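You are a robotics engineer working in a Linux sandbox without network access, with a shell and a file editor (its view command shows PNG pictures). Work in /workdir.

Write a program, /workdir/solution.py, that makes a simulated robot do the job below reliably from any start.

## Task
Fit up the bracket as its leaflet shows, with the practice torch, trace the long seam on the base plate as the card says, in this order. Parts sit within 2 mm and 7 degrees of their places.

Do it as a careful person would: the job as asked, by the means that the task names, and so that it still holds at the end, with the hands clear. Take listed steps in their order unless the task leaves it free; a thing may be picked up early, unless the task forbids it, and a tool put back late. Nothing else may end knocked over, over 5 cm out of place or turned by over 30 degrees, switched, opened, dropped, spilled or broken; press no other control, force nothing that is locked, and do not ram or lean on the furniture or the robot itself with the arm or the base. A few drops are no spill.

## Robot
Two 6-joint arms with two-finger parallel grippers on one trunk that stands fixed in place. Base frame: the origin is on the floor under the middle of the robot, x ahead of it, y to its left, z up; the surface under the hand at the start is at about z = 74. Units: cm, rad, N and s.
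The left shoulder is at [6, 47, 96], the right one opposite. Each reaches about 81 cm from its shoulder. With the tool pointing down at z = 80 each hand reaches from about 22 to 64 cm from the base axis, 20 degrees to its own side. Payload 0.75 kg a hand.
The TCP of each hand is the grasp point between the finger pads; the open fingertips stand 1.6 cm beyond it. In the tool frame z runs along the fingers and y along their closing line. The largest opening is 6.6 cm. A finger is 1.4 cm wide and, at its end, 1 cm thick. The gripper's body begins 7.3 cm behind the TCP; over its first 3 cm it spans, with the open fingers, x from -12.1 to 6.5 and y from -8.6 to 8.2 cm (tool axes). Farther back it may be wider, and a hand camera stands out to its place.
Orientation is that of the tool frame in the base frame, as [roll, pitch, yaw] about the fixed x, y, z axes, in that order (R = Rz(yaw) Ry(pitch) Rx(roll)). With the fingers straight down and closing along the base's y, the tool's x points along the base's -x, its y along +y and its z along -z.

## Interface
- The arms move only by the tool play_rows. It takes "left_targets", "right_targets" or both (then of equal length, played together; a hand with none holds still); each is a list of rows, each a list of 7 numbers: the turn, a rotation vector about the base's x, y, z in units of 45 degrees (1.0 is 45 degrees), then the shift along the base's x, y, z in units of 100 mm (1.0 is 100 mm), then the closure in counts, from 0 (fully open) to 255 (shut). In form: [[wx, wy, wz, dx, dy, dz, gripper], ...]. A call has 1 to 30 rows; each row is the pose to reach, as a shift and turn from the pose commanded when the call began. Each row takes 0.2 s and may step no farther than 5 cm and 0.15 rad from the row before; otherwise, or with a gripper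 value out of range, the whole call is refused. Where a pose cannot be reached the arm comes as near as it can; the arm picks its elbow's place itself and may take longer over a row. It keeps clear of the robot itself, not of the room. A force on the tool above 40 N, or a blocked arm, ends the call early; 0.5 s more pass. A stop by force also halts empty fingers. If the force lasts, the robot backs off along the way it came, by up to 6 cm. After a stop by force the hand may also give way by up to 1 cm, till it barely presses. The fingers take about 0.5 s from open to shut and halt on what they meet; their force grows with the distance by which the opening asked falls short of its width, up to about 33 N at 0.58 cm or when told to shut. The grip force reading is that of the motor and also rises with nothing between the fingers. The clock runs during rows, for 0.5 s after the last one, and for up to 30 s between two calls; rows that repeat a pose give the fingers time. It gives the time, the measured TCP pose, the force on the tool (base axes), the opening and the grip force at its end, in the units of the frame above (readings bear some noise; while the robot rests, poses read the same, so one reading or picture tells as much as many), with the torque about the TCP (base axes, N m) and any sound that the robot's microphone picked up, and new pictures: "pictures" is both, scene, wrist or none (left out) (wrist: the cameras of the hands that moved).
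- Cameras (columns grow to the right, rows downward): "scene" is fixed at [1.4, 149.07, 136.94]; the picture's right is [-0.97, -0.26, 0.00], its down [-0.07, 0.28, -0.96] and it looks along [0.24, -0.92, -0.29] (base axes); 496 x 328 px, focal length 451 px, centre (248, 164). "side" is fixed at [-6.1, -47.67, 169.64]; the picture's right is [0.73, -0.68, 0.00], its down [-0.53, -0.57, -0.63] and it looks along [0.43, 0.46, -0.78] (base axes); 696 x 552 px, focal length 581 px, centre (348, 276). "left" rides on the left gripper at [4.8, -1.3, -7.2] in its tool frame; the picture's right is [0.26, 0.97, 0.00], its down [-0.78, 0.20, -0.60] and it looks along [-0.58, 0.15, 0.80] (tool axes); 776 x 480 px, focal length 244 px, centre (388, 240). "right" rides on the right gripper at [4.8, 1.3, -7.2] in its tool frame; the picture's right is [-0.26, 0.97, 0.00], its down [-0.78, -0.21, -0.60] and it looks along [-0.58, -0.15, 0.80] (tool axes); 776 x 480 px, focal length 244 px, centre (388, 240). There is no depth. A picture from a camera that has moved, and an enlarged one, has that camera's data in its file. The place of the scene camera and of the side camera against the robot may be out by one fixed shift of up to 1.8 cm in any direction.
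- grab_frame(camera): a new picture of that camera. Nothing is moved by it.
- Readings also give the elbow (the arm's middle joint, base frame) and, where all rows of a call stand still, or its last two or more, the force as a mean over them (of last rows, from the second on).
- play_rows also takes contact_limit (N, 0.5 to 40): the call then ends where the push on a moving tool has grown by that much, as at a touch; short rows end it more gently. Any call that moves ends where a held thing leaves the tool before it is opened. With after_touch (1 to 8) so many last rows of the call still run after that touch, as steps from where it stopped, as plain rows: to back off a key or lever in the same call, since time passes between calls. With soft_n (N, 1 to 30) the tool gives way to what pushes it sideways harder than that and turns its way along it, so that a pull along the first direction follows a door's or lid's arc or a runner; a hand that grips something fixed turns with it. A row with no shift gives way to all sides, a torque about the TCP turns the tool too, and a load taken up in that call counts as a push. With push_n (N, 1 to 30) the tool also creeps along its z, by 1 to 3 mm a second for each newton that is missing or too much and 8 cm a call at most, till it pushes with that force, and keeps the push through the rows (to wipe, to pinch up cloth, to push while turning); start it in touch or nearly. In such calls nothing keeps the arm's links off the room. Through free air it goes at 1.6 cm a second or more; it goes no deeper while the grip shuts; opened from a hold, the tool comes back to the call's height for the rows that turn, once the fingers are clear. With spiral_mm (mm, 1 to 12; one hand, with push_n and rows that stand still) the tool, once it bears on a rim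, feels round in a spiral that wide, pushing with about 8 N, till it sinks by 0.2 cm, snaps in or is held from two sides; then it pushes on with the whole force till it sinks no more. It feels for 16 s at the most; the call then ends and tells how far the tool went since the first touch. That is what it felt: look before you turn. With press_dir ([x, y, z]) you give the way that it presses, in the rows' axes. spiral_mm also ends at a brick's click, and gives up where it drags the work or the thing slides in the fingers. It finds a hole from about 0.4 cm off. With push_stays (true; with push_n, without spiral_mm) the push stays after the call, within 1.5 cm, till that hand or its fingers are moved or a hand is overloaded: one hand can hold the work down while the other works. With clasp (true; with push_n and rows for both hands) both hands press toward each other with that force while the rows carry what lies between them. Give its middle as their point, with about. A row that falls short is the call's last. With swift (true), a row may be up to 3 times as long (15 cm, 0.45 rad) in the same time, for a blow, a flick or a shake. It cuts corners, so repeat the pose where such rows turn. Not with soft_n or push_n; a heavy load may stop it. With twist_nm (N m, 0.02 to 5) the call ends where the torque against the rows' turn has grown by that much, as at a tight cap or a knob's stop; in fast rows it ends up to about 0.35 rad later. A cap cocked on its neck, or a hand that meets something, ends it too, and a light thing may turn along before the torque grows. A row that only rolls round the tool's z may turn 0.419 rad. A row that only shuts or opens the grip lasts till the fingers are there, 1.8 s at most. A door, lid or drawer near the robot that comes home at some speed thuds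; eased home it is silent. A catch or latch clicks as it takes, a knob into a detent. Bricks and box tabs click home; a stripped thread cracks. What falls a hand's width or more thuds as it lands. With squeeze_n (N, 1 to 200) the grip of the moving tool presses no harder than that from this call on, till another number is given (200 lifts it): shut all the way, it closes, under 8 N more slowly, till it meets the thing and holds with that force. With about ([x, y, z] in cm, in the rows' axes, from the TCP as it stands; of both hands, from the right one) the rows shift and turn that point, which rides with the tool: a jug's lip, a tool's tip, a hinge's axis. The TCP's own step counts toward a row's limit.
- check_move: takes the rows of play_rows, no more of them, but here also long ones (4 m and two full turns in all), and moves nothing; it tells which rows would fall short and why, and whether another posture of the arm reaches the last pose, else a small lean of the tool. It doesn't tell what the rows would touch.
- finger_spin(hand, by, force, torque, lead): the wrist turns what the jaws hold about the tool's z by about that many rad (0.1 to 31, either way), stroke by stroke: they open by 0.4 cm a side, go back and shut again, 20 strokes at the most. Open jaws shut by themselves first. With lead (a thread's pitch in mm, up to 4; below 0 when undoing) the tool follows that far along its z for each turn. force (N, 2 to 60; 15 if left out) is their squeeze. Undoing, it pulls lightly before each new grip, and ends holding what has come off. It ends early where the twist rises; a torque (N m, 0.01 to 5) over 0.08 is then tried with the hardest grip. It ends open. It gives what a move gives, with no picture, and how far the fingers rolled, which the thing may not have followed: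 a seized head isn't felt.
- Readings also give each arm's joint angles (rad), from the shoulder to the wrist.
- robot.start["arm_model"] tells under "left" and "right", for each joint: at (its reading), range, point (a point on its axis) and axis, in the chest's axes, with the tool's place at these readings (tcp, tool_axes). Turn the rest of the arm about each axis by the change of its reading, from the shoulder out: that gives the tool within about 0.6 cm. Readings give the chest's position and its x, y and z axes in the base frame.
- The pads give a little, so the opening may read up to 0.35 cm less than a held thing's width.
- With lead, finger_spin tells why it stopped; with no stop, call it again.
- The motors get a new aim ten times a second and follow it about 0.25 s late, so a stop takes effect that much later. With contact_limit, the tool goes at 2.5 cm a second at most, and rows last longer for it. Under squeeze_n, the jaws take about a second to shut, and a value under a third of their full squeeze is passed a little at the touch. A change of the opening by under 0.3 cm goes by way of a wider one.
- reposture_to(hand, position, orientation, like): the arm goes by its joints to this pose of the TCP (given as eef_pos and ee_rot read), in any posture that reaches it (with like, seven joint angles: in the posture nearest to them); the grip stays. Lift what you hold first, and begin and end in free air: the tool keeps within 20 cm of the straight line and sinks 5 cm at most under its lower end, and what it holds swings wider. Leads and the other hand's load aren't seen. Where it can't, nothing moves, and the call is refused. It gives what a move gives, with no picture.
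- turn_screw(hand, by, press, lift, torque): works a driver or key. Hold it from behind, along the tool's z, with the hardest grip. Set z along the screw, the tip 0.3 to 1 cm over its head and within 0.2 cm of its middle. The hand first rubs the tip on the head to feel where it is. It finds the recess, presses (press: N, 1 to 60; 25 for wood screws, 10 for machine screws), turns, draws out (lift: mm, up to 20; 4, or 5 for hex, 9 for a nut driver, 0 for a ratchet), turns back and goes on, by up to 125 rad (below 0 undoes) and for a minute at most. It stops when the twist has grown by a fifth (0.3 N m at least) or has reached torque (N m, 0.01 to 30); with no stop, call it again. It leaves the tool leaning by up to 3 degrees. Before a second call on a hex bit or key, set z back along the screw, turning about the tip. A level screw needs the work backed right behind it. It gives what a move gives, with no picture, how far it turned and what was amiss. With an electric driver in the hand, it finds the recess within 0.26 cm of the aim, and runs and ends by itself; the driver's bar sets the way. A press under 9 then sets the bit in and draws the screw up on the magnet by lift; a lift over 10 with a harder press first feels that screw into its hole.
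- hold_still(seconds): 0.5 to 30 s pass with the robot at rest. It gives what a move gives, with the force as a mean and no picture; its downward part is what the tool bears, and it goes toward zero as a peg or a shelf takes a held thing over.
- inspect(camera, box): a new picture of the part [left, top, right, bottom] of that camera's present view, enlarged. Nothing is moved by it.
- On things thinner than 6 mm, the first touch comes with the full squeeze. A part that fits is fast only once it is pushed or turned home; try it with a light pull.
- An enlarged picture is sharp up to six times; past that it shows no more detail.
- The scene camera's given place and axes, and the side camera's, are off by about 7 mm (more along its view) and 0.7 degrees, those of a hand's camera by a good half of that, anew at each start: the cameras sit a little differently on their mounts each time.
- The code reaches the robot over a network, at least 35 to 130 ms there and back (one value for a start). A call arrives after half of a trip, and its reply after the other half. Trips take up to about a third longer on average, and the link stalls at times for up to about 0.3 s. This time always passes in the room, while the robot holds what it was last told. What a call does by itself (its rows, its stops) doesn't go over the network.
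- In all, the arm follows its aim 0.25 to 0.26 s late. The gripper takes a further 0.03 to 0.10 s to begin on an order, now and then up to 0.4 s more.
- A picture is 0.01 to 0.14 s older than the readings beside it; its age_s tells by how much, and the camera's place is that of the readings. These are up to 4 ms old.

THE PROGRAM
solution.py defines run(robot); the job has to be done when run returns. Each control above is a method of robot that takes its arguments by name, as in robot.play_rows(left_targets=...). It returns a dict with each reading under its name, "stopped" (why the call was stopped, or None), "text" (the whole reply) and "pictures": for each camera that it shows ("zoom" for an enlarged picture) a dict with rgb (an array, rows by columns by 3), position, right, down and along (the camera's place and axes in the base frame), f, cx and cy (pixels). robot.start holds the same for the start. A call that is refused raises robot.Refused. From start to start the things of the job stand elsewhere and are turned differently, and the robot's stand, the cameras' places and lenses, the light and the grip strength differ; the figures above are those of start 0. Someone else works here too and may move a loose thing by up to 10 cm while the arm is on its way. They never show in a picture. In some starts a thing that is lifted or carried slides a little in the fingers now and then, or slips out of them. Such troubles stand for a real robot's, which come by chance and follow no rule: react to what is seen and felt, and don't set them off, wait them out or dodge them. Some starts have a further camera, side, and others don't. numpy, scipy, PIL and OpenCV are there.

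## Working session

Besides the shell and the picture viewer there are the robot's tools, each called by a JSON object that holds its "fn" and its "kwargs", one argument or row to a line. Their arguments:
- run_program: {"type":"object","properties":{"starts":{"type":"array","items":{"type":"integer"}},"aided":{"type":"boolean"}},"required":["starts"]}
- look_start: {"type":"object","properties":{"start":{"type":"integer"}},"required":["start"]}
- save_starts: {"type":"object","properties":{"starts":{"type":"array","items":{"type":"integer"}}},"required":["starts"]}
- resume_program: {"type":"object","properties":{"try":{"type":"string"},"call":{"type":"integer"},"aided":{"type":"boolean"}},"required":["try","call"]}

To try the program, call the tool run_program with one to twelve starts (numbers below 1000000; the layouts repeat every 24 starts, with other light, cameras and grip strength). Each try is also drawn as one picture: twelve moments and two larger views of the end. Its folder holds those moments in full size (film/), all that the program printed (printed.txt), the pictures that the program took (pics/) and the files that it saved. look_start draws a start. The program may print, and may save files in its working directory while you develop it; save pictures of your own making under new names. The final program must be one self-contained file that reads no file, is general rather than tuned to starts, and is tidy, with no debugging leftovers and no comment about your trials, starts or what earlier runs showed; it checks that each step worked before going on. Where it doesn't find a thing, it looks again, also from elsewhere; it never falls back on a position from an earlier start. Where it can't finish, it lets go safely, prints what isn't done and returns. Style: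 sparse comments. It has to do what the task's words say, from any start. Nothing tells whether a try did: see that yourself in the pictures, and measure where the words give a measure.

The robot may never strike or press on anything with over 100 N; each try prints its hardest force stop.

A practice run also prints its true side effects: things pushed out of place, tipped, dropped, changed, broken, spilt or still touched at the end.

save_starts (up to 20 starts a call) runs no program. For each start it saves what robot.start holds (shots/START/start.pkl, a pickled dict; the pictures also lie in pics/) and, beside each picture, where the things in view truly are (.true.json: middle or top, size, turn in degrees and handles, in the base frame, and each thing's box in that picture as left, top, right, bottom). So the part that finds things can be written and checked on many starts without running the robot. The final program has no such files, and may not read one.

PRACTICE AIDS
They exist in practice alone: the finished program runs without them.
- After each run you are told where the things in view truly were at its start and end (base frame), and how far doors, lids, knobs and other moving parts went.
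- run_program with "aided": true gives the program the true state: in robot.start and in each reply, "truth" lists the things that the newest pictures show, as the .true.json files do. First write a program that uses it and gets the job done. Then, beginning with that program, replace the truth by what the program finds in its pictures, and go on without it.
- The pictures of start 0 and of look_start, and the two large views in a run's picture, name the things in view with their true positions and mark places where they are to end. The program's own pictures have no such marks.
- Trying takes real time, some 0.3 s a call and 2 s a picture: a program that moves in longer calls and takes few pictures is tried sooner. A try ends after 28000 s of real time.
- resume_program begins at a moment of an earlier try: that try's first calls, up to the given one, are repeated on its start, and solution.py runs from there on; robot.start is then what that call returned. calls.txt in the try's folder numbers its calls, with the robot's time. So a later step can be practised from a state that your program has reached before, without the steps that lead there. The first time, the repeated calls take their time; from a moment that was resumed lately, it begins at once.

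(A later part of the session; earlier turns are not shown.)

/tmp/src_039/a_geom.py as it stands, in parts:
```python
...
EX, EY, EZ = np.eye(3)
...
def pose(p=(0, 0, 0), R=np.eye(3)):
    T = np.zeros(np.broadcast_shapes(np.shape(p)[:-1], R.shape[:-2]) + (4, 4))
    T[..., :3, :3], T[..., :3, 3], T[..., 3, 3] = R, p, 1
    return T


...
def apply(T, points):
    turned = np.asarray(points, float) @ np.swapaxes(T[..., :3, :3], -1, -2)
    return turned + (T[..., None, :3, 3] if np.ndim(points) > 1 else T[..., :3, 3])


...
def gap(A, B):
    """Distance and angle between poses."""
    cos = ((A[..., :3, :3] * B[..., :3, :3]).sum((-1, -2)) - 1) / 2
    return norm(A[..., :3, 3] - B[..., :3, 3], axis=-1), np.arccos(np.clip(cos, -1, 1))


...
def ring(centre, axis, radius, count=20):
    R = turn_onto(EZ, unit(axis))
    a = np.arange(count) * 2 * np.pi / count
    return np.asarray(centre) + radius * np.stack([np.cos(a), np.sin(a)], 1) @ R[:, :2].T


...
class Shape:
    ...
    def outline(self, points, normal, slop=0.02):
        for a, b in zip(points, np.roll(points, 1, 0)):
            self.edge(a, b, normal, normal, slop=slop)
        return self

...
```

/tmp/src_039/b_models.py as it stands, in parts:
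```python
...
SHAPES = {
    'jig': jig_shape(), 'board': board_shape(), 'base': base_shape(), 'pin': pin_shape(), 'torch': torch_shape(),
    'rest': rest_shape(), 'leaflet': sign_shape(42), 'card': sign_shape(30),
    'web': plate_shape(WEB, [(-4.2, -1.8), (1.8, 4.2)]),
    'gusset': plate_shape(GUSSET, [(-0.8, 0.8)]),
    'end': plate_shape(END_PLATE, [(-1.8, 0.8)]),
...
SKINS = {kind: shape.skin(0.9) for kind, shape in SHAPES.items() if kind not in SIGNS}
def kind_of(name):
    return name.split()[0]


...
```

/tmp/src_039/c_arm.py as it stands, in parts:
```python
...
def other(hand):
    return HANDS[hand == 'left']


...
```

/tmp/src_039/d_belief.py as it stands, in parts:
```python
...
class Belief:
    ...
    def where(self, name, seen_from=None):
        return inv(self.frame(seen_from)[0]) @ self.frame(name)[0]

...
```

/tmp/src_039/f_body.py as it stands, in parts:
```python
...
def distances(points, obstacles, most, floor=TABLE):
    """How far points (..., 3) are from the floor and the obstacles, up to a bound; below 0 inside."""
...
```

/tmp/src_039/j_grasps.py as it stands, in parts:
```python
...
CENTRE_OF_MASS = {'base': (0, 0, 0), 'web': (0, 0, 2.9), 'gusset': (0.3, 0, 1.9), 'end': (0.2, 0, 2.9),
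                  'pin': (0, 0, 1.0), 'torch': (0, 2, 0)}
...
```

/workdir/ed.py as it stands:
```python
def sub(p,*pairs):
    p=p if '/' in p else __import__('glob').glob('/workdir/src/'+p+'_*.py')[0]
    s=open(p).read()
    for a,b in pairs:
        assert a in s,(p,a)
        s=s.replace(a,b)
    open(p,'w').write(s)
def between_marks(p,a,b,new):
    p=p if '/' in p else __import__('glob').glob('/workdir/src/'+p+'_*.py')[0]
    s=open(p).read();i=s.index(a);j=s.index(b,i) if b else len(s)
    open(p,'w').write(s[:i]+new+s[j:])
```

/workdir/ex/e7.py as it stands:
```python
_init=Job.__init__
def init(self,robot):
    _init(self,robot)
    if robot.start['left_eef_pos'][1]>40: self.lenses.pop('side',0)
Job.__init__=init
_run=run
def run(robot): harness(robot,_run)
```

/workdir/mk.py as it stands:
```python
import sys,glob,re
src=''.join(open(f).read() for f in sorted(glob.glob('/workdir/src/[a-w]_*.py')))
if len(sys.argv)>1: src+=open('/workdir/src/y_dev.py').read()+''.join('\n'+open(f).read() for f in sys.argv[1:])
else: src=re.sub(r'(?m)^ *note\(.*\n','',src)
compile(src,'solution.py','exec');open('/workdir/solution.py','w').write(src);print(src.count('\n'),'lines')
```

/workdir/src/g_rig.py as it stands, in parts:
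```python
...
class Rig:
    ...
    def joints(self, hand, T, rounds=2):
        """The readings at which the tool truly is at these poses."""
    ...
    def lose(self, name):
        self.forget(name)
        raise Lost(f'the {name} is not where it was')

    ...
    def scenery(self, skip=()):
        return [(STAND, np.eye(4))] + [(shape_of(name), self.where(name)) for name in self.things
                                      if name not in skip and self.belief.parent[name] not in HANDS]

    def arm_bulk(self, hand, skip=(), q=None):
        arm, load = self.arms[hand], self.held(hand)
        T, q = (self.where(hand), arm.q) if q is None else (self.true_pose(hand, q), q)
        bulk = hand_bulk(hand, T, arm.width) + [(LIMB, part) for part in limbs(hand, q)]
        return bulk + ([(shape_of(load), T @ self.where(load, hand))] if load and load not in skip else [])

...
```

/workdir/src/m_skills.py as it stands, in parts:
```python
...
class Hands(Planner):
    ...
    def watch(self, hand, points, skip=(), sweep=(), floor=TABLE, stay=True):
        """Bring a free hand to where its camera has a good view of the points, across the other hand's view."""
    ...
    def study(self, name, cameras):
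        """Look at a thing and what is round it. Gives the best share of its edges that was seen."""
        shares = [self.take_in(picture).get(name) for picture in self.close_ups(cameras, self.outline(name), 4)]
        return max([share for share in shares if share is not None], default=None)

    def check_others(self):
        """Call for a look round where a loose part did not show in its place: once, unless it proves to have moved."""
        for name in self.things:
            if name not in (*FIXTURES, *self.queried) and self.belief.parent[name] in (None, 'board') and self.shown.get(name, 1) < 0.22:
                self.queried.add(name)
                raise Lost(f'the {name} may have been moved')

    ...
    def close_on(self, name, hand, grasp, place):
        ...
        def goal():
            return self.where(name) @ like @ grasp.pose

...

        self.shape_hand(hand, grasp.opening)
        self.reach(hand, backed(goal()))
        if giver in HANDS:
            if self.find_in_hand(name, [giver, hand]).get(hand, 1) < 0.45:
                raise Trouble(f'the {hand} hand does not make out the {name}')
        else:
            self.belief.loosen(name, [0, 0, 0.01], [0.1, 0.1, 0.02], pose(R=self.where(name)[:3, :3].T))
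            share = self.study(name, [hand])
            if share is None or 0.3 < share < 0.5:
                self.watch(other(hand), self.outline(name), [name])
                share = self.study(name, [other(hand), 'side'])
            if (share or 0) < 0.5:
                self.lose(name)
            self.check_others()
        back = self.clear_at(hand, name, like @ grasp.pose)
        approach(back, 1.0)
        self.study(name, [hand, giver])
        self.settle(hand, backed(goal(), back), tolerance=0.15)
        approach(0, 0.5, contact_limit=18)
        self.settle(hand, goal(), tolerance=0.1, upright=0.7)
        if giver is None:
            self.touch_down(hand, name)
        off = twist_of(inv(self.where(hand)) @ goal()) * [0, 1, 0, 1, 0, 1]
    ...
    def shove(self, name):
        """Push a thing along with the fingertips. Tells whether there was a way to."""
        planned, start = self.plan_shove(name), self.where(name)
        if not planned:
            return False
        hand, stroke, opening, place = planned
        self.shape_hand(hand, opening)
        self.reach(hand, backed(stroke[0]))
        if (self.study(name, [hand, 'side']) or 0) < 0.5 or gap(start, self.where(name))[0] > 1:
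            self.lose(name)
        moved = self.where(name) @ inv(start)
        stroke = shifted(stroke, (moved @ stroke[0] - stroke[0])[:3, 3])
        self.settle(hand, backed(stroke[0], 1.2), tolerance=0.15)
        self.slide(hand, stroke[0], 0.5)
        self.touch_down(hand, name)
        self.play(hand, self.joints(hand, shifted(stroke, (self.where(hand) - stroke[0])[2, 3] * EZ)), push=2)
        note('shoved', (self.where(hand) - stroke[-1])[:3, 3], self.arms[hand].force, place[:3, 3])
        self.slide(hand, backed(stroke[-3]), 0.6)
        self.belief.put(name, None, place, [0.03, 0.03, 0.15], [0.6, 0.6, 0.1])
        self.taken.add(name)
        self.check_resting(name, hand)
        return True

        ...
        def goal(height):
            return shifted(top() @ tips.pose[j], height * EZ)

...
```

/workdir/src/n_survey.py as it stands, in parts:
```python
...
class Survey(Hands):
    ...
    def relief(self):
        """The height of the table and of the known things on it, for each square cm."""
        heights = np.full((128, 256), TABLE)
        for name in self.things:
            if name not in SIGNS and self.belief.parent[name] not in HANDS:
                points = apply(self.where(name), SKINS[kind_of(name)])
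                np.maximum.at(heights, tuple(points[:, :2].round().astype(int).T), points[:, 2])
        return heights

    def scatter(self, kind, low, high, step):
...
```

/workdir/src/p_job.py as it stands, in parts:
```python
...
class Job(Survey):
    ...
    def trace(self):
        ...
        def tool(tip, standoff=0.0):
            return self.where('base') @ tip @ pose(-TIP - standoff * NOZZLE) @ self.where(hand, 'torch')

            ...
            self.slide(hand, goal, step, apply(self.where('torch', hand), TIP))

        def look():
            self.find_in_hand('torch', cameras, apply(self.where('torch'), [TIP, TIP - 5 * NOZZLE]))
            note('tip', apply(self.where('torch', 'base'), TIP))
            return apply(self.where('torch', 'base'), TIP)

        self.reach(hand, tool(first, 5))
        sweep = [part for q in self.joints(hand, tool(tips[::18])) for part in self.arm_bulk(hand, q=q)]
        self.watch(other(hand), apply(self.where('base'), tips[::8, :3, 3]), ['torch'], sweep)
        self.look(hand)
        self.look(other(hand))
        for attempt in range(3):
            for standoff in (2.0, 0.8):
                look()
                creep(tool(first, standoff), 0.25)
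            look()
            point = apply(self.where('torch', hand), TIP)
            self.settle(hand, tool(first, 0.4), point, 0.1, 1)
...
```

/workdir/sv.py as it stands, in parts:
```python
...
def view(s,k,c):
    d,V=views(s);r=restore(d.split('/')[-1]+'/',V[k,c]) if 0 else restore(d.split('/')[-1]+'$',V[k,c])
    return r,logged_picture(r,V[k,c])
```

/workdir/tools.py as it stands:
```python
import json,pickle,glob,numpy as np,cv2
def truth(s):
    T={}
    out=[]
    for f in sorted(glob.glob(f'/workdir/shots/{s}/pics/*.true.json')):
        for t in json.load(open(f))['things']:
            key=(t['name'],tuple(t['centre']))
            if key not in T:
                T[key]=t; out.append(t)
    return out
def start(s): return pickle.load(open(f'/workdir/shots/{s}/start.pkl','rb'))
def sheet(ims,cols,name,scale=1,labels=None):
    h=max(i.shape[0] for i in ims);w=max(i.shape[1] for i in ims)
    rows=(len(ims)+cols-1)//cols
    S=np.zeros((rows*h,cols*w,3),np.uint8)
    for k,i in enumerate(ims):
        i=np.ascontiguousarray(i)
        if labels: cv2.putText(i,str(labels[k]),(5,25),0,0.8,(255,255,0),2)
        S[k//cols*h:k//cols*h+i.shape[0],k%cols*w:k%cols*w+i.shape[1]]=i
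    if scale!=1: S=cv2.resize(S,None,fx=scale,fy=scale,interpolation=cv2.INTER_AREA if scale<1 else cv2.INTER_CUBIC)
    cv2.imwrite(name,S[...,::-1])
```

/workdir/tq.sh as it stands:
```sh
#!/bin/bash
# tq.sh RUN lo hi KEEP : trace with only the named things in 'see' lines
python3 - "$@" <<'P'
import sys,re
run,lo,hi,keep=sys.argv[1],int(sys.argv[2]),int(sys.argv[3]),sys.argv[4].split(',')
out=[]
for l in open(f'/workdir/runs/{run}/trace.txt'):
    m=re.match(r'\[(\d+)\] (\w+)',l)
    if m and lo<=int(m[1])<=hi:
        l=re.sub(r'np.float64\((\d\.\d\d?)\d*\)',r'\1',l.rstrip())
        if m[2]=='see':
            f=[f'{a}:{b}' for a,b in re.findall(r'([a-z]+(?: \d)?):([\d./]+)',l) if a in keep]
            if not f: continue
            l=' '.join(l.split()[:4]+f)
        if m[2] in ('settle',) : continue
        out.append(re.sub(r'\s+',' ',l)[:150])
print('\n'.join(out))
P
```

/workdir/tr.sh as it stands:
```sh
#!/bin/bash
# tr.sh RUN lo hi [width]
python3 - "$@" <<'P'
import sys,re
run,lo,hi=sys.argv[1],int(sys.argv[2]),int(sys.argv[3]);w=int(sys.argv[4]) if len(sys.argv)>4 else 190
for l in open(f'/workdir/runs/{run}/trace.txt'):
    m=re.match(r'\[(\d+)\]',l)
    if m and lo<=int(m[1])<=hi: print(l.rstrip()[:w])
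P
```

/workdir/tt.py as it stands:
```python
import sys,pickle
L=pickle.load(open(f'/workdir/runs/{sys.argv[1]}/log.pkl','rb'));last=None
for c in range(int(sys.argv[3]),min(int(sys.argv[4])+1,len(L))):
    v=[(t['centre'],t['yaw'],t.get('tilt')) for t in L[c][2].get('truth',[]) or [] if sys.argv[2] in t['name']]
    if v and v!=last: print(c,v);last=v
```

```bash
cd /workdir; python3 - <<'P'
import cv2,glob,numpy as np
fs=[glob.glob(f'/workdir/runs/040_start115/o{c:04d}_*.jpg')[0] for c in (81,85,126,207)]
ims=[cv2.resize(cv2.imread(f),(620,384)) for f in fs]
cv2.imwrite('/tmp/a.png',np.vstack([np.hstack(ims[:2]),np.hstack(ims[2:])]))
P
./tq.sh 040_start115 200 277 base | grep -v " travel\|watch\| see .*base:0.[012]\|slide\|grip" | cut -c1-130; ./tr.sh 040_start115 81 81 150 | grep "trial\|fine\|search"
```

```text
[200] trial base [38.27 12.9 76.66] [0. 0. 1.] [0.11 0.11] True
[200] trial base [38.27 12.9 76.66] [-0. -0. 1.] [0.11 0.08] True
[200] trial base [38.27 12.9 76.66] [ 0. -0. -1.] [0.11 0.11] True
[200] trial base [38.27 12.9 76.66] [-0. 0. -1.] [0.13 0.08] True
[202] trial base [ 51.33 -13.7 77.07] [ 0. -0. 1.] [0.26 0.25] True
[202] search base [([55.0, -18.0], 0.68), ([54.0, -18.0], 0.63), ([55.0, -18.0], 0.63), ([54.0, -18.0], 0.61), ([54.0, -18.0], 0.5
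[204] fine [0.84 0.81 0.75 0.75 0.67 0.55]
[204] see left x4.2 base:0.85/0.23
[204] see right x3.7 base:0.88/0.24
[204] trial base [ 54.84 -17.91 75.4 ] [ 0. -0.08 1. ] [0.88 0.85] True
[204] see left x4.2 base:0.70/0.26
[204] see right x3.7 base:0.74/0.25
[204] trial base [ 54.85 -17.91 75.4 ] [-0. -0.08 -1. ] [0.74 0.7 ] True
[204] see left x4.2 base:0.68/0.29
[204] see right x3.7 base:0.73/0.22
[204] trial base [ 54.85 -17.92 75.39] [ 0. 0.08 -1. ] [0.73 0.68] True
[204] see left x4.2 base:0.63/0.20
[204] see right x3.7 base:0.68/0.23
[204] trial base [ 54.85 -17.92 75.4 ] [-0. 0.08 1. ] [0.68 0.63] True
[204] missing [] []
[204] STEP base
[204] plan base inf finish left w5.8 c4.3 z[0.87 0. 0.5 ] p[-0.31 0. -1.22]
[204] shove base right [ 0. 0. 0.01 10.46 -0.19 0. ] 3.340072358336122 7.256651448475815
[207] TROUBLE Lost('the base is not where it was')
[218] trial base [38.25 12.92 76.66] [0. 0. 1.] [0.11 0.11] True
[218] trial base [38.25 12.92 76.66] [-0. -0. 1.] [0.12 0.08] True
[218] trial base [38.25 12.92 76.66] [ 0. -0. -1.] [0.12 0.1 ] True
[218] trial base [38.25 12.92 76.66] [-0. 0. -1.] [0.12 0.08] True
[220] trial base [ 51.31 -13.67 77.07] [ 0. -0. 1.] [0.26 0.21] True
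[220] search base [([55.0, -18.0], 0.68), ([55.0, -18.0], 0.68), ([55.0, -18.0], 0.67), ([54.0, -18.0], 0.63), ([56.0, -18.0], 0.6
[222] fine [0.83 0.74 0.71 0.67 0.67 0.64]
[222] see left x4.3 base:0.84/0.40
[222] see right x3.8 base:0.84/0.29
[222] trial base [ 54.8 -17.83 75.44] [ 0. -0.08 1. ] [0.84 0.84] True
[222] see left x4.3 base:0.70/0.20
[222] see right x3.8 base:0.71/0.22
[222] trial base [ 54.82 -17.86 75.44] [-0. -0.08 -1. ] [0.71 0.7 ] True
[222] see left x4.3 base:0.67/0.25
[222] see right x3.8 base:0.70/0.32
[222] trial base [ 54.82 -17.84 75.43] [ 0. 0.08 -1. ] [0.7 0.67] True
[222] see left x4.3 base:0.63/0.34
[222] see right x3.8 base:0.65/0.22
[222] trial base [ 54.82 -17.86 75.44] [-0. 0.08 1. ] [0.65 0.63] True
[222] missing [] []
[222] STEP base
[222] plan base inf finish left w5.8 c4.3 z[0.87 0. 0.5 ] p[-0.31 0. -1.22]
[222] shove base right [ 0. 0. 0.11 10.46 -1.33 0. ] 2.791070904277025 6.70540231803761
[225] TROUBLE Lost('the base is not where it was')
[236] trial base [38.18 12.97 76.66] [0. 0. 1.] [0.11 0.11] True
[236] trial base [38.18 12.97 76.66] [-0. -0. 1.] [0.12 0.08] True
[236] trial base [38.18 12.97 76.66] [ 0. -0. -1.] [0.12 0.1 ] True
[236] trial base [38.18 12.97 76.66] [-0. 0. -1.] [0.13 0.09] True
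[238] trial base [ 51.26 -13.61 77.07] [ 0. -0. 1.] [0.26 0.24] True
[238] search base [([55.0, -18.0], 0.7), ([55.0, -18.0], 0.66), ([55.0, -18.0], 0.65), ([55.0, -18.0], 0.63), ([54.0, -18.0], 0.59
[240] fine [0.82 0.72 0.72 0.71 0.69 0.66]
[240] see left x4.3 base:0.84/0.35
[240] see right x3.7 base:0.85/0.34
[240] trial base [ 54.72 -17.79 75.52] [-0. -0.08 1. ] [0.85 0.84] True
[240] see left x4.3 base:0.68/0.27
[240] see right x3.7 base:0.71/0.36
[240] trial base [ 54.74 -17.8 75.51] [-0. 0.08 -1. ] [0.71 0.68] True
[240] see left x4.3 base:0.70/0.44
[240] see right x3.7 base:0.72/0.26
[240] trial base [ 54.74 -17.81 75.52] [ 0. -0.08 -1. ] [0.72 0.7 ] True
[240] see left x4.3 base:0.63/0.40
[240] see right x3.7 base:0.67/0.29
[240] trial base [ 54.74 -17.8 75.52] [0. 0.08 1. ] [0.67 0.63] True
[240] missing [] []
[240] STEP base
[240] plan base inf finish left w5.8 c4.3 z[0.87 0. 0.5 ] p[-0.31 0. -1.22]
[240] shove base right [ 0. 0. 0.13 2.77 -0.77 0. ] 9.342079163276814 11.35379265748353
[243] see right x1.5 base:0.83/0.10
[248] shoved [-0.17 -0.07 -0.31] [ 0.7 2.4 -0.2] [ 57. -17.67 75.51]
[251] see right x1.5 base:0.67/0.30
[251] see left x4.2 base:0.33/0.04
[251] plan base 21.5 pick right w5.8 c3.8 z[ 0.71 0. -0.71] p[-0.03 0. 1.3 ] (6.8s)
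[256] see right x1.0 base:0.40/0.02
[259] see left x1.9 base:0.33/0.18
[259] TROUBLE Lost('the base is not where it was')
[273] trial base [38.11 13.08 76.65] [0. 0. 1.] [0.11 0.11] True
[273] trial base [38.11 13.08 76.65] [-0. -0. 1.] [0.13 0.08] True
[273] trial base [38.11 13.08 76.65] [ 0. -0. -1.] [0.12 0.06] True
[273] trial base [38.11 13.08 76.65] [-0. 0. -1.] [0.14 0.08] True
[275] trial base [ 51.21 -13.49 77.06] [ 0. -0. 1.] [0.25 0.24] True
[275] search base [([57.0, -18.0], 0.7), ([57.0, -18.0], 0.69), ([57.0, -18.0], 0.66), ([57.0, -18.0], 0.65), ([55.0, -18.0], 0.56
[277] fine [0.84 0.76 0.75 0.73 0.65 0.6 ]
[277] see left x4.4 base:0.85/0.16
[277] see right x3.9 base:0.82/0.05
[277] trial base [ 56.44 -18.04 75.22] [-0.09 -0.07 0.99] [0.85 0.82] True
[277] see left x4.4 base:0.72/0.06
[277] see right x3.9 base:0.68/0.12
[277] trial base [ 56.44 -18.05 75.23] [ 0.09 -0.08 -0.99] [0.72 0.68] True
[277] see left x4.4 base:0.71/0.08
[277] see right x3.9 base:0.68/0.10
[277] trial base [ 56.43 -18.03 75.23] [-0.09 0.07 -0.99] [0.71 0.68] True
[277] see left x4.4 base:0.66/0.26
[277] see right x3.9 base:0.64/0.09
[277] trial base [ 56.43 -18.04 75.23] [0.09 0.07 0.99] [0.66 0.64] True
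[277] missing [] []
[277] STEP base
[277] plan base 23.6 pick right w5.8 c4.1 z[ 0.5 0. -0.87] p[1. 0. 1.26] (6.9s)
[81] fine [0.56 0.53 0.52 0.51 0.5  0.5 ]
[81] trial base [51.   -8.19 76.18] [-0.    0.32  0.95] [0.89 0.77] True
[81] trial base [50.99 -8.18 76.18] [-0.   -0.32 -0.95] [0.74 0.61] True
[81] trial base [51.04 -7.9  75.94] [0.   0.23 0.97] [0.68 0.55] True
[81] trial base [50.99 -8.18 76.19] [-0.    0.32  0.95] [0.89 0.77] TrueTraceback (most recent call last):
  File "<stdin>", line 2, in <module>
IndexError: list index out of range
```

View /tmp/a.png

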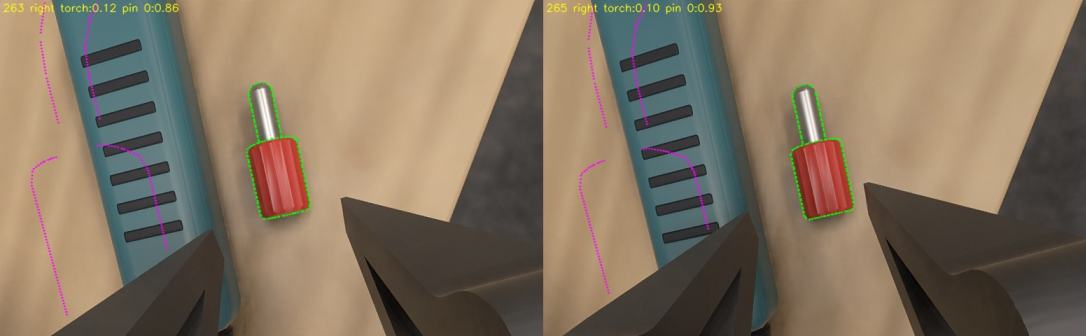

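```bash
cd /workdir; ./tq.sh 040_start115 399 495 "pin 1" | grep -v " travel\|watch\| see \|slide\|grip" | cut -c1-170 | head -50; python3 tt.py 040_start115 pin 355 495 | tail -8
```

```text
[399] seated [ 0.01 0.03 0.02 -0.12 0.06 0.11]
[399] STEP pin 1
[399] plan pin 1 1.5 pick right w1.8 c1.2 z[-0.5 0. -0.87] p[0.31 0. 2.24] (4.8s)
[399] plan pin 1 1.5 pick right w1.8 c1.2 z[-0.5 0. -0.87] p[0.31 0. 2.24] (4.9s)
[405] TROUBLE Lost('the pin 1 is not where it was')
[415] search pin 1 [([30.0, -42.0], 0.14), ([29.0, -40.0], 0.13), ([27.0, -41.0], 0.13), ([29.0, -39.0], 0.13), ([28.0, -40.0], 0.13)]
[415] missing ['pin 1'] []
[419] search pin 1 [([30.0, -39.0], 0.3), ([28.0, -40.0], 0.3), ([30.0, -38.0], 0.3), ([28.0, -41.0], 0.3), ([30.0, -37.0], 0.29)]
[421] fine [0.3 0.3 0.28 0.27 0.26 0.26]
[421] trial pin 1 [ 29.79 -38.44 84.31] [-0.94 -0.33 0.05] [0.43 0.2 ] False
[421] trial pin 1 [ 29.46 -38.89 84.27] [-0.99 -0.03 0.14] [0.37 0.16] False
[421] trial pin 1 [ 29.09 -40.46 83.87] [-0.99 0.09 0.11] [0.39 0.19] False
[421] trial pin 1 [ 29.47 -39.44 84.12] [-0.99 0.07 0.07] [0.41 0.18] False
[423] fine [0.29 0.27 0.26 0.25 0.25 0.24]
[423] trial pin 1 [ 30.76 -35.1 85.01] [-0.71 -0.66 0.25] [0.49 0.24] False
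[423] trial pin 1 [ 30.5 -34.82 85.4 ] [-1. 0.01 0.03] [0.52 0.15] False
[423] trial pin 1 [ 31.19 -34.38 85.16] [-0.99 0. 0.14] [0.5 0.18] False
[423] trial pin 1 [ 30.92 -34.57 84.98] [-0.63 -0.68 0.37] [0.39 0.17] True
[425] fine [0.29 0.28 0.27 0.25 0.25 0.24]
[425] trial pin 1 [ 31.54 -31.66 83.52] [-0.98 0.1 0.18] [0.58 0.15] False
[425] trial pin 1 [ 30.83 -35.21 84.95] [ 0.56 -0.8 0.23] [0.47 0.15] True
[425] trial pin 1 [ 30.9 -34.23 85.16] [-1. 0.01 -0.01] [0.32 0.23] False
[425] trial pin 1 [ 31.21 -34.48 85.1 ] [-0.99 0.08 0.08] [0.5 0.21] False
[425] missing ['pin 1'] []
[429] search pin 1 [([22.0, -22.0], 0.14), ([46.0, -29.0], 0.13), ([46.0, -34.0], 0.13), ([47.0, -32.0], 0.13), ([47.0, -31.0], 0.13)]
[429] missing ['pin 1'] []
[434] search pin 1 [([37.0, -19.0], 0.13), ([22.0, -39.0], 0.13), ([22.0, -40.0], 0.13), ([38.0, -6.0], 0.13), ([22.0, -41.0], 0.13)]
[434] missing ['pin 1'] []
[439] search pin 1 [([37.0, -36.0], 0.16), ([32.0, -34.0], 0.14), ([33.0, -35.0], 0.14), ([33.0, -35.0], 0.14), ([26.0, -31.0], 0.14)]
[439] missing ['pin 1'] []
[443] search pin 1 [([32.0, -38.0], 0.15), ([34.0, -39.0], 0.14), ([33.0, -38.0], 0.14), ([34.0, -39.0], 0.14), ([33.0, -40.0], 0.14)]
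[443] missing ['pin 1'] []
[447] search pin 1 [([19.0, -64.0], 0.18), ([19.0, -65.0], 0.18), ([20.0, -63.0], 0.17), ([34.0, -49.0], 0.16), ([34.0, -50.0], 0.16)]
[448] fine [0.3 0.27 0.27 0.26 0.26 0.26]
[448] trial pin 1 [ 18.11 -65.18 75.32] [-0.73 -0.48 0.49] [0.53] True
[448] trial pin 1 [ 17.64 -63.05 76.38] [ 0.53 -0. 0.85] [0.52] False
[448] trial pin 1 [ 18.15 -64.82 77.27] [ 0.12 -0.5 -0.86] [0.93] False
[448] trial pin 1 [ 17.67 -62.43 75.91] [0.45 0.21 0.87] [0.5] False
[449] fine [0.16 0.15 0.15 0.14 0.14 0.14]
[449] trial pin 1 [ 30.57 -50.25 75.8 ] [0.6 0.62 0.51] [0.22] True
[449] trial pin 1 [ 29.62 -49.42 76.88] [-0.76 -0.64 0.06] [0.54] False
[449] trial pin 1 [ 29.89 -50.06 76.34] [-0.98 -0.12 -0.13] [0.47] True
[449] trial pin 1 [ 30.74 -48.98 76.46] [ 0.23 -0.8 0.55] [0.24] False
[449] missing ['pin 1'] []
[453] search pin 1 [([43.0, -55.0], 0.14), ([41.0, -56.0], 0.14), ([45.0, -53.0], 0.14), ([43.0, -65.0], 0.14), ([43.0, -63.0], 0.14)]
[453] missing ['pin 1'] []
[458] search pin 1 [([63.0, -42.0], 0.15), ([62.0, -41.0], 0.15), ([59.0, -39.0], 0.15), ([63.0, -42.0], 0.15), ([60.0, -39.0], 0.15)]
[458] missing ['pin 1'] []
[463] search pin 1 [([20.0, -66.0], 0.34), ([20.0, -65.0], 0.33), ([21.0, -66.0], 0.33), ([19.0, -65.0], 0.33), ([20.0, -62.0], 0.32)]
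[464] fine [0.44 0.43 0.42 0.39 0.38 0.37]
385 [([65.7, 14.9, 74.9], -83.0, 90), ([51.6, -23.6, 79.6], 174.0, 2)]
386 [([65.7, 14.9, 74.9], -83.0, 90), ([51.6, -23.6, 79.5], 174.0, 1)]
387 [([65.7, 14.9, 74.9], -83.0, 90), ([51.6, -23.7, 79.1], 173.0, 1)]
388 [([65.7, 14.9, 74.9], -83.0, 90), ([51.6, -23.7, 78.5], 173.0, 1)]
389 [([65.7, 14.9, 74.9], -83.0, 90), ([51.6, -23.7, 78.3], 173.0, 1)]
390 [([65.7, 14.9, 74.9], -83.0, 90), ([51.6, -23.7, 78.2], 173.0, 1)]
391 [([65.7, 14.9, 74.9], -83.0, 90), ([51.6, -23.7, 78.0], 173.0, 1)]
392 [([65.7, 14.9, 74.9], -83.0, 90), ([51.6, -23.7, 77.7], 173.0, 1)]
```

```bash
cd /workdir; ./tr.sh 040_start115 0 404 170 | grep "trial pin\|missing\|plan pin" | cut -c1-130 | awk 'NR<=16'; ./tq.sh 040_start115 0 405 "pin 1" | grep " see " | tail -12;  python3 tt.py 040_start115 pin 0 375 | head -8
```

```text
[39] trial pin 0 [ 30.79 -24.29  75.83] [0.03 0.04 1.  ] [0.88 0.74] True
[39] trial pin 0 [ 31.03 -24.95  77.32] [ 0.03 -0.04 -1.  ] [0.56 0.47] False
[40] trial pin 1 [ 20.06 -62.14  77.36] [-1.   -0.05  0.01] [0.85] True
[40] trial pin 1 [ 20.07 -63.07  76.83] [-1.   -0.   -0.01] [0.8] False
[40] trial pin 1 [ 20.07 -63.62  76.51] [-1.    0.03 -0.  ] [0.83] False
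[40] trial pin 1 [ 20.05 -61.3   77.84] [-0.96  0.26 -0.04] [0.81] True
[42] trial pin 1 [ 30.72 -24.2   78.11] [-0.02  0.01 -1.  ] [0.58 0.54] True
[42] trial pin 1 [ 30.66 -24.22  75.84] [ 0.08 -0.05  1.  ] [0.83 0.76] True
[42] trial pin 1 [ 30.6  -24.2   78.71] [-0.08  0.22 -0.97] [0.47 0.4 ] False
[42] trial pin 1 [ 30.4  -23.31  78.96] [ 0.12 -0.12 -0.99] [0.5  0.38] False
[42] missing ['torch'] []
[48] missing [] []
[81] missing [] []
[103] missing [] ['torch']
[107] missing [] ['torch']
[113] missing [] []
[133] see right x2.0 pin 1:0.83/0.04
[160] see left x3.6 pin 1:0.94/0.04
[196] see left x3.6 pin 1:0.96/0.03
[196] see right x2.0 pin 1:0.78/0.03
[214] see left x3.6 pin 1:0.94/0.03
[232] see left x3.6 pin 1:0.96/0.03
[269] see left x3.6 pin 1:0.95/0.06
[269] see right x2.0 pin 1:0.70/0.05
[366] see right x2.1 pin 1:0.91/0.11
[368] see right x1.8 pin 1:0.90/0.02
[372] see right x1.6 pin 1:0.02/0.03
[405] see right x2.2 pin 1:0.01/0.00
0 [([65.7, 14.9, 74.9], -83.0, 90), ([30.9, -23.9, 76.2], 176.0, 0)]
371 [([65.7, 14.9, 74.9], -83.0, 90), ([30.8, -24.0, 79.1], 176.0, 1)]
373 [([65.7, 14.9, 74.9], -83.0, 90), ([43.3, -23.4, 82.6], 175.0, 3)]
374 [([65.7, 14.9, 74.9], -83.0, 90), ([51.7, -23.5, 82.0], 175.0, 5)]
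```

```bash
cd /workdir; grep -n "CENTRE_OF_MASS =" -A3 src/*.py; cat > /tmp/e1.py <<'P'
import sys;sys.path.insert(0,'/workdir')
from ed import *
sub('n',("""        points = apply(self.where(name), SKINS[kind_of(name)])
        gaps = distances(points, self.scenery(), 1)
        props = (points[gaps < 0.75] - apply(self.where(name), CENTRE_OF_MASS[kind_of(name)])) @ ring([0, 0, 0], EZ, 1, 12).T
""","""        points = apply(self.where(name), np.vstack([CENTRE_OF_MASS[kind_of(name)], SKINS[kind_of(name)]]))
        gaps = distances(points, self.scenery(), 1)
        props = (points[gaps < 0.75] - points[0]) @ ring([0, 0, 0], EZ, 1, 12).T
"""))
sub('m',("""            share = self.study(name, [hand])
            if share is None or 0.3 < share < 0.5:
                self.watch(other(hand), self.outline(name), [name])
                share = self.study(name, [other(hand), 'side'])
            if (share or 0) < 0.5:
                self.lose(name)
            self.check_others()
""","""            self.confirm(name, hand, goal()[None])
"""),
("""        if (self.study(name, [hand, 'side']) or 0) < 0.5 or gap(start, self.where(name))[0] > 1:
            self.lose(name)
""","""        self.confirm(name, hand, stroke[::4])
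        if gap(start, self.where(name))[0] > 1:
            self.lose(name)
"""),
("""    def check_others(self""",'''    def sweep(self, hand, tools):
        return [part for q in self.joints(hand, tools) for part in self.arm_bulk(hand, q=q)]

    def confirm(self, name, hand, tools):
        """Before a hand goes on to these poses, see that a thing is still there. The other hand helps out of a poor view."""
        share = self.study(name, [hand])
        if share is None or 0.3 < share < 0.5:
            self.watch(other(hand), self.outline(name), [name], self.sweep(hand, tools))
            share = self.study(name, [other(hand), 'side'])
        if (share or 0) < 0.5:
            self.lose(name)
        self.check_others()

    def check_others(self'''))
sub('p',("""        sweep = [part for q in self.joints(hand, tool(tips[::18])) for part in self.arm_bulk(hand, q=q)]
        self.watch(other(hand), apply(self.where('base'), tips[::8, :3, 3]), ['torch'], sweep)
""","""        self.watch(other(hand), apply(self.where('base'), tips[::8, :3, 3]), ['torch'], self.sweep(hand, tool(tips[::18])))
"""))
P
python3 /tmp/e1.py; grep -n "def distances" -A16 src/a_geom.py; python3 - <<'P'
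from dv import *
print(distances(CENTRE_OF_MASS['pin'][None],[(SHAPES['pin'],pose([0.1,0.1,0]))],1,-99))
P
```

```text
src/j_grasps.py:7:CENTRE_OF_MASS = {'base': (0, 0, 0), 'web': (0, 0, 2.9), 'gusset': (0.3, 0, 1.9), 'end': (0.2, 0, 2.9),
src/j_grasps.py-8-                  'pin': (0, 0, 1.0), 'torch': (0, 2, 0)}
src/j_grasps.py-9-DEEP, SHALLOW = (2.0, 2.9), (0.8, 1.1, 1.45, 2.0)
src/j_grasps.py-10-Traceback (most recent call last):
  File "<stdin>", line 2, in <module>
TypeError: tuple indices must be integers or slices, not NoneType
```

```bash
cd /workdir; python3 - <<'P'
from dv import *
print(distances(np.array([CENTRE_OF_MASS['pin']],float),[(SHAPES['pin'],pose([0.1,0.1,0]))],1,-99))
P
python3 mk.py ex/e7.py
```

```text
[-0.74]
2681 lines
```

{"fn": "run_program", "kwargs": {
  "starts": [127,128,129,130,131,132,133,134],
  "aided": true
}}

```text
start 127: the program ran to its end; ended at 991 s after 443 calls; force stops 0; side effects: none; picture: runs/041_start127/film.png
truly, at the start (base frame, cm): base plate middle [33.1, 16.7, 76.7], turned -96.0 degrees; web plate middle [54.5, 14.6, 77.9], turned -96.0 degrees; small gusset middle [44.4, 18.8, 77.5], turned -6.0 degrees; end plate middle [44.2, 12.4, 78.2], turned -6.0 degrees; red lock pin middle [63.6, 15.2, 76.2], turned -144.0 degrees; red lock pin middle [55.1, 25.7, 77.4], turned 143.0 degrees; practice torch middle [35.9, -12.3, 75.5], turned 147.0 degrees; cream parts board middle [42.5, 15.8, 75.7], turned -96.0 degrees
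truly, at the end (base frame, cm): base plate middle [51.6, -14.0, 77.1], turned -90.0 degrees; web plate middle [53.2, -13.6, 80.1], turned -90.0 degrees; small gusset middle [51.1, -8.1, 79.7], turned 0.0 degrees; end plate middle [51.6, -21.1, 80.4], turned -1.0 degrees; red lock pin middle [51.6, -23.7, 77.6], turned 147.0 degrees; red lock pin middle [51.6, -4.3, 77.6], turned 145.0 degrees; practice torch middle [36.0, -12.1, 75.5], turned 147.0 degrees; teal mailer left inner wall middle [38.6, -63.4, 74.1], turned to -0.0 degrees (shut 90.0, open 0.0); cream parts board middle [42.5, 15.8, 75.7], turned -96.0 degrees
truly, parts that move: teal mailer left inner wall turns from 90 (shut) to 0 (open) degrees: -0 at the start, -0 to -0 on the way, -0 at the end; teal mailer left wall top turns from 90 (shut) to 0 (open) degrees: -0 at the start, -0 to -0 on the way, -0 at the end

start 128: the program ran to its end; ended at 976 s after 491 calls; force stops 0; side effects: none; picture: runs/041_start128/film.png
truly, at the start (base frame, cm): base plate middle [34.5, 12.6, 76.7], turned -93.0 degrees; web plate middle [56.0, 11.5, 77.9], turned -93.0 degrees; small gusset middle [45.7, 15.2, 77.5], turned -3.0 degrees; end plate middle [45.8, 8.8, 78.2], turned -3.0 degrees; red lock pin middle [42.2, -3.3, 76.2], turned 116.0 degrees; red lock pin middle [29.5, -18.8, 76.2], turned 47.0 degrees; practice torch middle [56.0, -25.3, 76.1], turned -130.0 degrees; cream parts board middle [44.0, 12.1, 75.7], turned -93.0 degrees; torch run card middle [79.6, -41.4, 87.3], turned -94.0 degrees; leaflet middle [77.8, 2.6, 87.3], turned -91.0 degrees
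truly, at the end (base frame, cm): base plate middle [51.6, -19.0, 77.1], turned -90.0 degrees; web plate middle [53.2, -18.6, 80.1], turned -90.0 degrees; small gusset middle [51.0, -13.2, 79.7], turned 0.0 degrees; end plate middle [51.6, -26.1, 80.4], turned -1.0 degrees; red lock pin middle [51.6, -9.3, 77.6], turned 172.0 degrees; red lock pin middle [51.6, -28.7, 77.6], turned 63.0 degrees; practice torch middle [37.9, -21.4, 75.5], turned 0.0 degrees
truly, parts that move: teal mailer left inner wall turns from 90 (shut) to 0 (open) degrees: -0 at the start, -0 to -0 on the way, -0 at the end; teal mailer left wall top turns from 90 (shut) to 0 (open) degrees: -0 at the start, -0 to -0 on the way, -0 at the end

start 129: the program ran to its end; ended at 1318 s after 639 calls; force stops 0; side effects: none; picture: runs/041_start129/film.png
truly, at the start (base frame, cm): base plate middle [40.6, 12.8, 76.7], turned -89.0 degrees; web plate middle [62.1, 13.2, 77.9], turned -89.0 degrees; small gusset middle [51.6, 16.2, 77.5], turned 1.0 degrees; end plate middle [52.2, 9.8, 78.2], turned 1.0 degrees; red lock pin middle [46.9, 22.9, 77.4], turned -65.0 degrees; red lock pin middle [30.8, 1.3, 76.2], turned -108.0 degrees; practice torch middle [56.8, -32.4, 75.5], turned -91.0 degrees; cream parts board middle [50.1, 13.0, 75.7], turned -89.0 degrees
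truly, at the end (base frame, cm): base plate middle [56.6, -14.0, 77.1], turned -90.0 degrees; web plate middle [58.2, -13.6, 80.1], turned -90.0 degrees; small gusset middle [56.1, -8.2, 79.7], turned 0.0 degrees; end plate middle [56.6, -21.2, 80.4], turned 0.0 degrees; red lock pin middle [56.6, -4.3, 77.6], turned -154.0 degrees; red lock pin middle [56.6, -23.7, 77.6], turned -90.0 degrees; practice torch middle [40.3, -15.7, 75.5], turned -1.0 degrees; teal mailer left inner wall middle [43.6, -63.4, 74.1], turned to -0.0 degrees (shut 90.0, open 0.0)
truly, parts that move: teal mailer left inner wall turns from 90 (shut) to 0 (open) degrees: -0 at the start, -0 to -0 on the way, -0 at the end; teal mailer left wall top turns from 90 (shut) to 0 (open) degrees: -0 at the start, -0 to -0 on the way, -0 at the end; teal mailer left back ear turns from 90 (shut) to 0 (open) degrees: 0 at the start, 0 to 0 on the way, 0 at the end; teal mailer left outer wall turns from 90 (shut) to 0 (open) degrees: -0 at the start, -0 to -0 on the way, -0 at the end; teal mailer left lid wing turns from 90 (shut) to 0 (open) degrees: 0 at the start, 0 to 0 on the way, 0 at the end

start 130: the program ran to its end; ended at 834 s after 445 calls; force stops 0; side effects: none; picture: runs/041_start130/film.png
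truly, at the start (base frame, cm): base plate middle [34.0, 10.2, 76.7], turned -93.0 degrees; web plate middle [55.4, 9.0, 77.9], turned -93.0 degrees; small gusset middle [45.2, 12.8, 77.5], turned -3.0 degrees; end plate middle [45.3, 6.4, 78.2], turned -3.0 degrees; red lock pin middle [52.0, 25.9, 76.2], turned -128.0 degrees; red lock pin middle [36.3, -10.1, 76.2], turned 58.0 degrees; practice torch middle [36.1, -28.3, 75.5], turned -41.0 degrees; cream parts board middle [43.4, 9.7, 75.7], turned -93.0 degrees
truly, at the end (base frame, cm): base plate middle [51.6, -19.0, 77.1], turned -90.0 degrees; web plate middle [53.3, -18.6, 80.1], turned -90.0 degrees; small gusset middle [51.1, -13.2, 79.7], turned 0.0 degrees; end plate middle [51.7, -26.1, 80.4], turned 0.0 degrees; red lock pin middle [51.6, -9.3, 77.6], turned -116.0 degrees; red lock pin middle [51.6, -28.7, 77.7], turned 21.0 degrees; practice torch middle [35.9, -28.1, 75.5], turned -42.0 degrees
truly, parts that move: teal mailer left inner wall turns from 90 (shut) to 0 (open) degrees: -0 at the start, -0 to -0 on the way, -0 at the end; teal mailer left outer wall turns from 90 (shut) to 0 (open) degrees: -0 at the start, -0 to -0 on the way, -0 at the end; teal mailer left wall top turns from 90 (shut) to 0 (open) degrees: -0 at the start, -0 to -0 on the way, -0 at the end

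start 131: the program ran to its end; ended at 1067 s after 468 calls; force stops 0; side effects: none; picture: runs/041_start131/film.png
truly, at the start (base frame, cm): base plate middle [38.0, 10.6, 76.7], turned -95.0 degrees; web plate middle [59.4, 8.6, 77.9], turned -95.0 degrees; small gusset middle [49.3, 12.8, 77.5], turned -5.0 degrees; end plate middle [49.2, 6.4, 78.2], turned -5.0 degrees; red lock pin middle [47.9, -1.3, 77.6], turned -26.0 degrees; red lock pin middle [53.2, 18.3, 77.4], turned -170.0 degrees; practice torch middle [48.0, -35.1, 75.5], turned -112.0 degrees; cream parts board middle [47.5, 9.7, 75.7], turned -95.0 degrees
truly, at the end (base frame, cm): base plate middle [51.5, -19.0, 77.1], turned -90.0 degrees; web plate middle [53.2, -18.6, 80.1], turned -90.0 degrees; small gusset middle [50.9, -13.2, 79.7], turned 0.0 degrees; end plate middle [51.5, -26.1, 80.4], turned 0.0 degrees; red lock pin middle [51.6, -28.7, 77.7], turned -93.0 degrees; red lock pin middle [51.6, -9.3, 77.6], turned -152.0 degrees; practice torch middle [48.0, -35.1, 75.5], turned -113.0 degrees
truly, parts that move: teal mailer left inner wall turns from 90 (shut) to 0 (open) degrees: -0 at the start, -0 to -0 on the way, -0 at the end; teal mailer left wall top turns from 90 (shut) to 0 (open) degrees: -0 at the start, -0 to -0 on the way, -0 at the end; teal mailer left back ear turns from 90 (shut) to 0 (open) degrees: 0 at the start, 0 to 0 on the way, 0 at the end; teal mailer left lid wing turns from 90 (shut) to 0 (open) degrees: 0 at the start, 0 to 0 on the way, 0 at the end; teal mailer left outer wall turns from 90 (shut) to 0 (open) degrees: -0 at the start, -0 to -0 on the way, -0 at the end; teal mailer left front ear turns from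 90 (shut) to 0 (open) degrees: -0 at the start, -0 to -0 on the way, -0 at the end

start 132: the program ran to its end; ended at 897 s after 478 calls; force stops 0; side effects: none; picture: runs/041_start132/film.png
truly, at the start (base frame, cm): base plate middle [31.2, 8.8, 76.7], turned -90.0 degrees; web plate middle [52.7, 8.8, 77.9], turned -90.0 degrees; small gusset middle [42.2, 12.0, 77.5], turned 0.0 degrees; end plate middle [42.7, 5.6, 78.2], turned 0.0 degrees; red lock pin middle [47.8, 2.9, 77.4], turned 5.0 degrees; red lock pin middle [34.1, -26.1, 76.2], turned 60.0 degrees; practice torch middle [58.6, -23.8, 76.1], turned -152.0 degrees; cream parts board middle [40.7, 8.8, 75.7], turned -90.0 degrees; torch run card middle [78.7, -38.9, 87.3], turned -92.0 degrees
truly, at the end (base frame, cm): base plate middle [51.7, -19.0, 77.1], turned -90.0 degrees; web plate middle [53.2, -18.6, 80.1], turned -90.0 degrees; small gusset middle [51.1, -13.2, 79.7], turned 0.0 degrees; end plate middle [51.7, -26.1, 80.4], turned 0.0 degrees; red lock pin middle [51.6, -9.3, 77.6], turned 3.0 degrees; red lock pin middle [51.6, -28.7, 77.7], turned 162.0 degrees; practice torch middle [34.4, -18.4, 75.5], turned 29.0 degrees
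truly, parts that move: teal mailer left inner wall turns from 90 (shut) to 0 (open) degrees: -0 at the start, -0 to -0 on the way, -0 at the end

start 133: the program ran to its end; ended at 862 s after 445 calls; force stops 0; side effects: none; picture: runs/041_start133/film.png
truly, at the start (base frame, cm): base plate middle [36.4, -13.4, 74.3], turned -79.0 degrees; web plate middle [53.0, 11.9, 77.9], turned -93.0 degrees; small gusset middle [42.8, 15.7, 77.5], turned -3.0 degrees; end plate middle [42.9, 9.3, 78.2], turned -3.0 degrees; red lock pin middle [28.4, 2.2, 77.4], turned 180.0 degrees; red lock pin middle [60.8, 16.6, 76.2], turned 123.0 degrees; practice torch middle [43.3, -27.9, 75.8], turned 178.0 degrees; cream parts board middle [41.0, 12.6, 75.7], turned -93.0 degrees
truly, at the end (base frame, cm): base plate middle [51.6, -19.0, 77.1], turned -90.0 degrees; web plate middle [53.3, -18.5, 80.1], turned -90.0 degrees; small gusset middle [51.1, -13.2, 79.7], turned 0.0 degrees; end plate middle [51.7, -26.1, 80.4], turned 0.0 degrees; red lock pin middle [51.6, -28.7, 77.7], turned -173.0 degrees; red lock pin middle [51.6, -9.3, 77.6], turned 136.0 degrees; practice torch middle [43.1, -27.8, 75.8], turned 179.0 degrees
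truly, parts that move: teal mailer left inner wall turns from 90 (shut) to 0 (open) degrees: -0 at the start, -0 to -0 on the way, -0 at the end; teal mailer left wall top turns from 90 (shut) to 0 (open) degrees: -0 at the start, -0 to -0 on the way, -0 at the end; teal mailer left outer wall turns from 90 (shut) to 0 (open) degrees: -0 at the start, -0 to -0 on the way, -0 at the end

start 134: the program ran to its end; ended at 1022 s after 515 calls; force stops 0; side effects: none; picture: runs/041_start134/film.png
truly, at the start (base frame, cm): base plate middle [39.9, 3.9, 74.8], turned 23.0 degrees; web plate middle [58.5, 27.9, 77.9], turned -85.0 degrees; small gusset middle [47.8, 30.1, 77.5], turned 5.0 degrees; end plate middle [48.9, 23.8, 78.2], turned 5.0 degrees; red lock pin middle [57.9, 17.1, 76.1], turned -175.0 degrees; red lock pin middle [36.9, 15.1, 77.4], turned 136.0 degrees; practice torch middle [51.1, -36.4, 75.5], turned -76.0 degrees; cream parts board middle [46.6, 26.8, 75.7], turned -85.0 degrees
truly, at the end (base frame, cm): base plate middle [56.6, -3.9, 77.1], turned -90.0 degrees; web plate middle [58.2, -3.5, 80.1], turned -90.0 degrees; small gusset middle [56.1, 1.8, 79.7], turned 0.0 degrees; end plate middle [56.6, -11.0, 80.4], turned 0.0 degrees; red lock pin middle [56.6, 5.7, 77.6], turned -160.0 degrees; red lock pin middle [56.6, -13.7, 77.6], turned 73.0 degrees; practice torch middle [51.3, -36.4, 75.5], turned -77.0 degrees; cream parts board middle [46.6, 26.8, 75.7], turned -85.0 degrees; teal mailer left inner wall middle [43.6, -53.4, 74.1], turned to -0.0 degrees (shut 90.0, open 0.0); teal mailer left wall top middle [43.6, -56.5, 74.1], turned to -0.0 degrees (shut 90.0, open 0.0); teal mailer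 left front ear middle [35.7, -60.8, 74.1], turned to -0.0 degrees (shut 90.0, open 0.0); teal mailer left outer wall middle [43.6, -59.7, 74.1], turned to -0.0 degrees (shut 90.0, open 0.0)
truly, parts that move: teal mailer left inner wall turns from 90 (shut) to 0 (open) degrees: -0 at the start, -0 to -0 on the way, -0 at the end; teal mailer left wall top turns from 90 (shut) to 0 (open) degrees: -0 at the start, -0 to -0 on the way, -0 at the end; teal mailer left front ear turns from 90 (shut) to 0 (open) degrees: -0 at the start, -0 to -0 on the way, -0 at the end; teal mailer left outer wall turns from 90 (shut) to 0 (open) degrees: -0 at the start, -0 to -0 on the way, -0 at the end; teal mailer left back ear turns from 90 (shut) to 0 (open) degrees: 0 at the start, 0 to 0 on the way, 0 at the end; teal mailer left lid wing turns from 90 (shut) to 0 (open) degrees: 0 at the start, 0 to 0 on the way, 0 at the end; teal mailer back wall turns from 90 (shut) to 0 (open) degrees: -0 at the start, -0 to -0 on the way, -0 at the end
```

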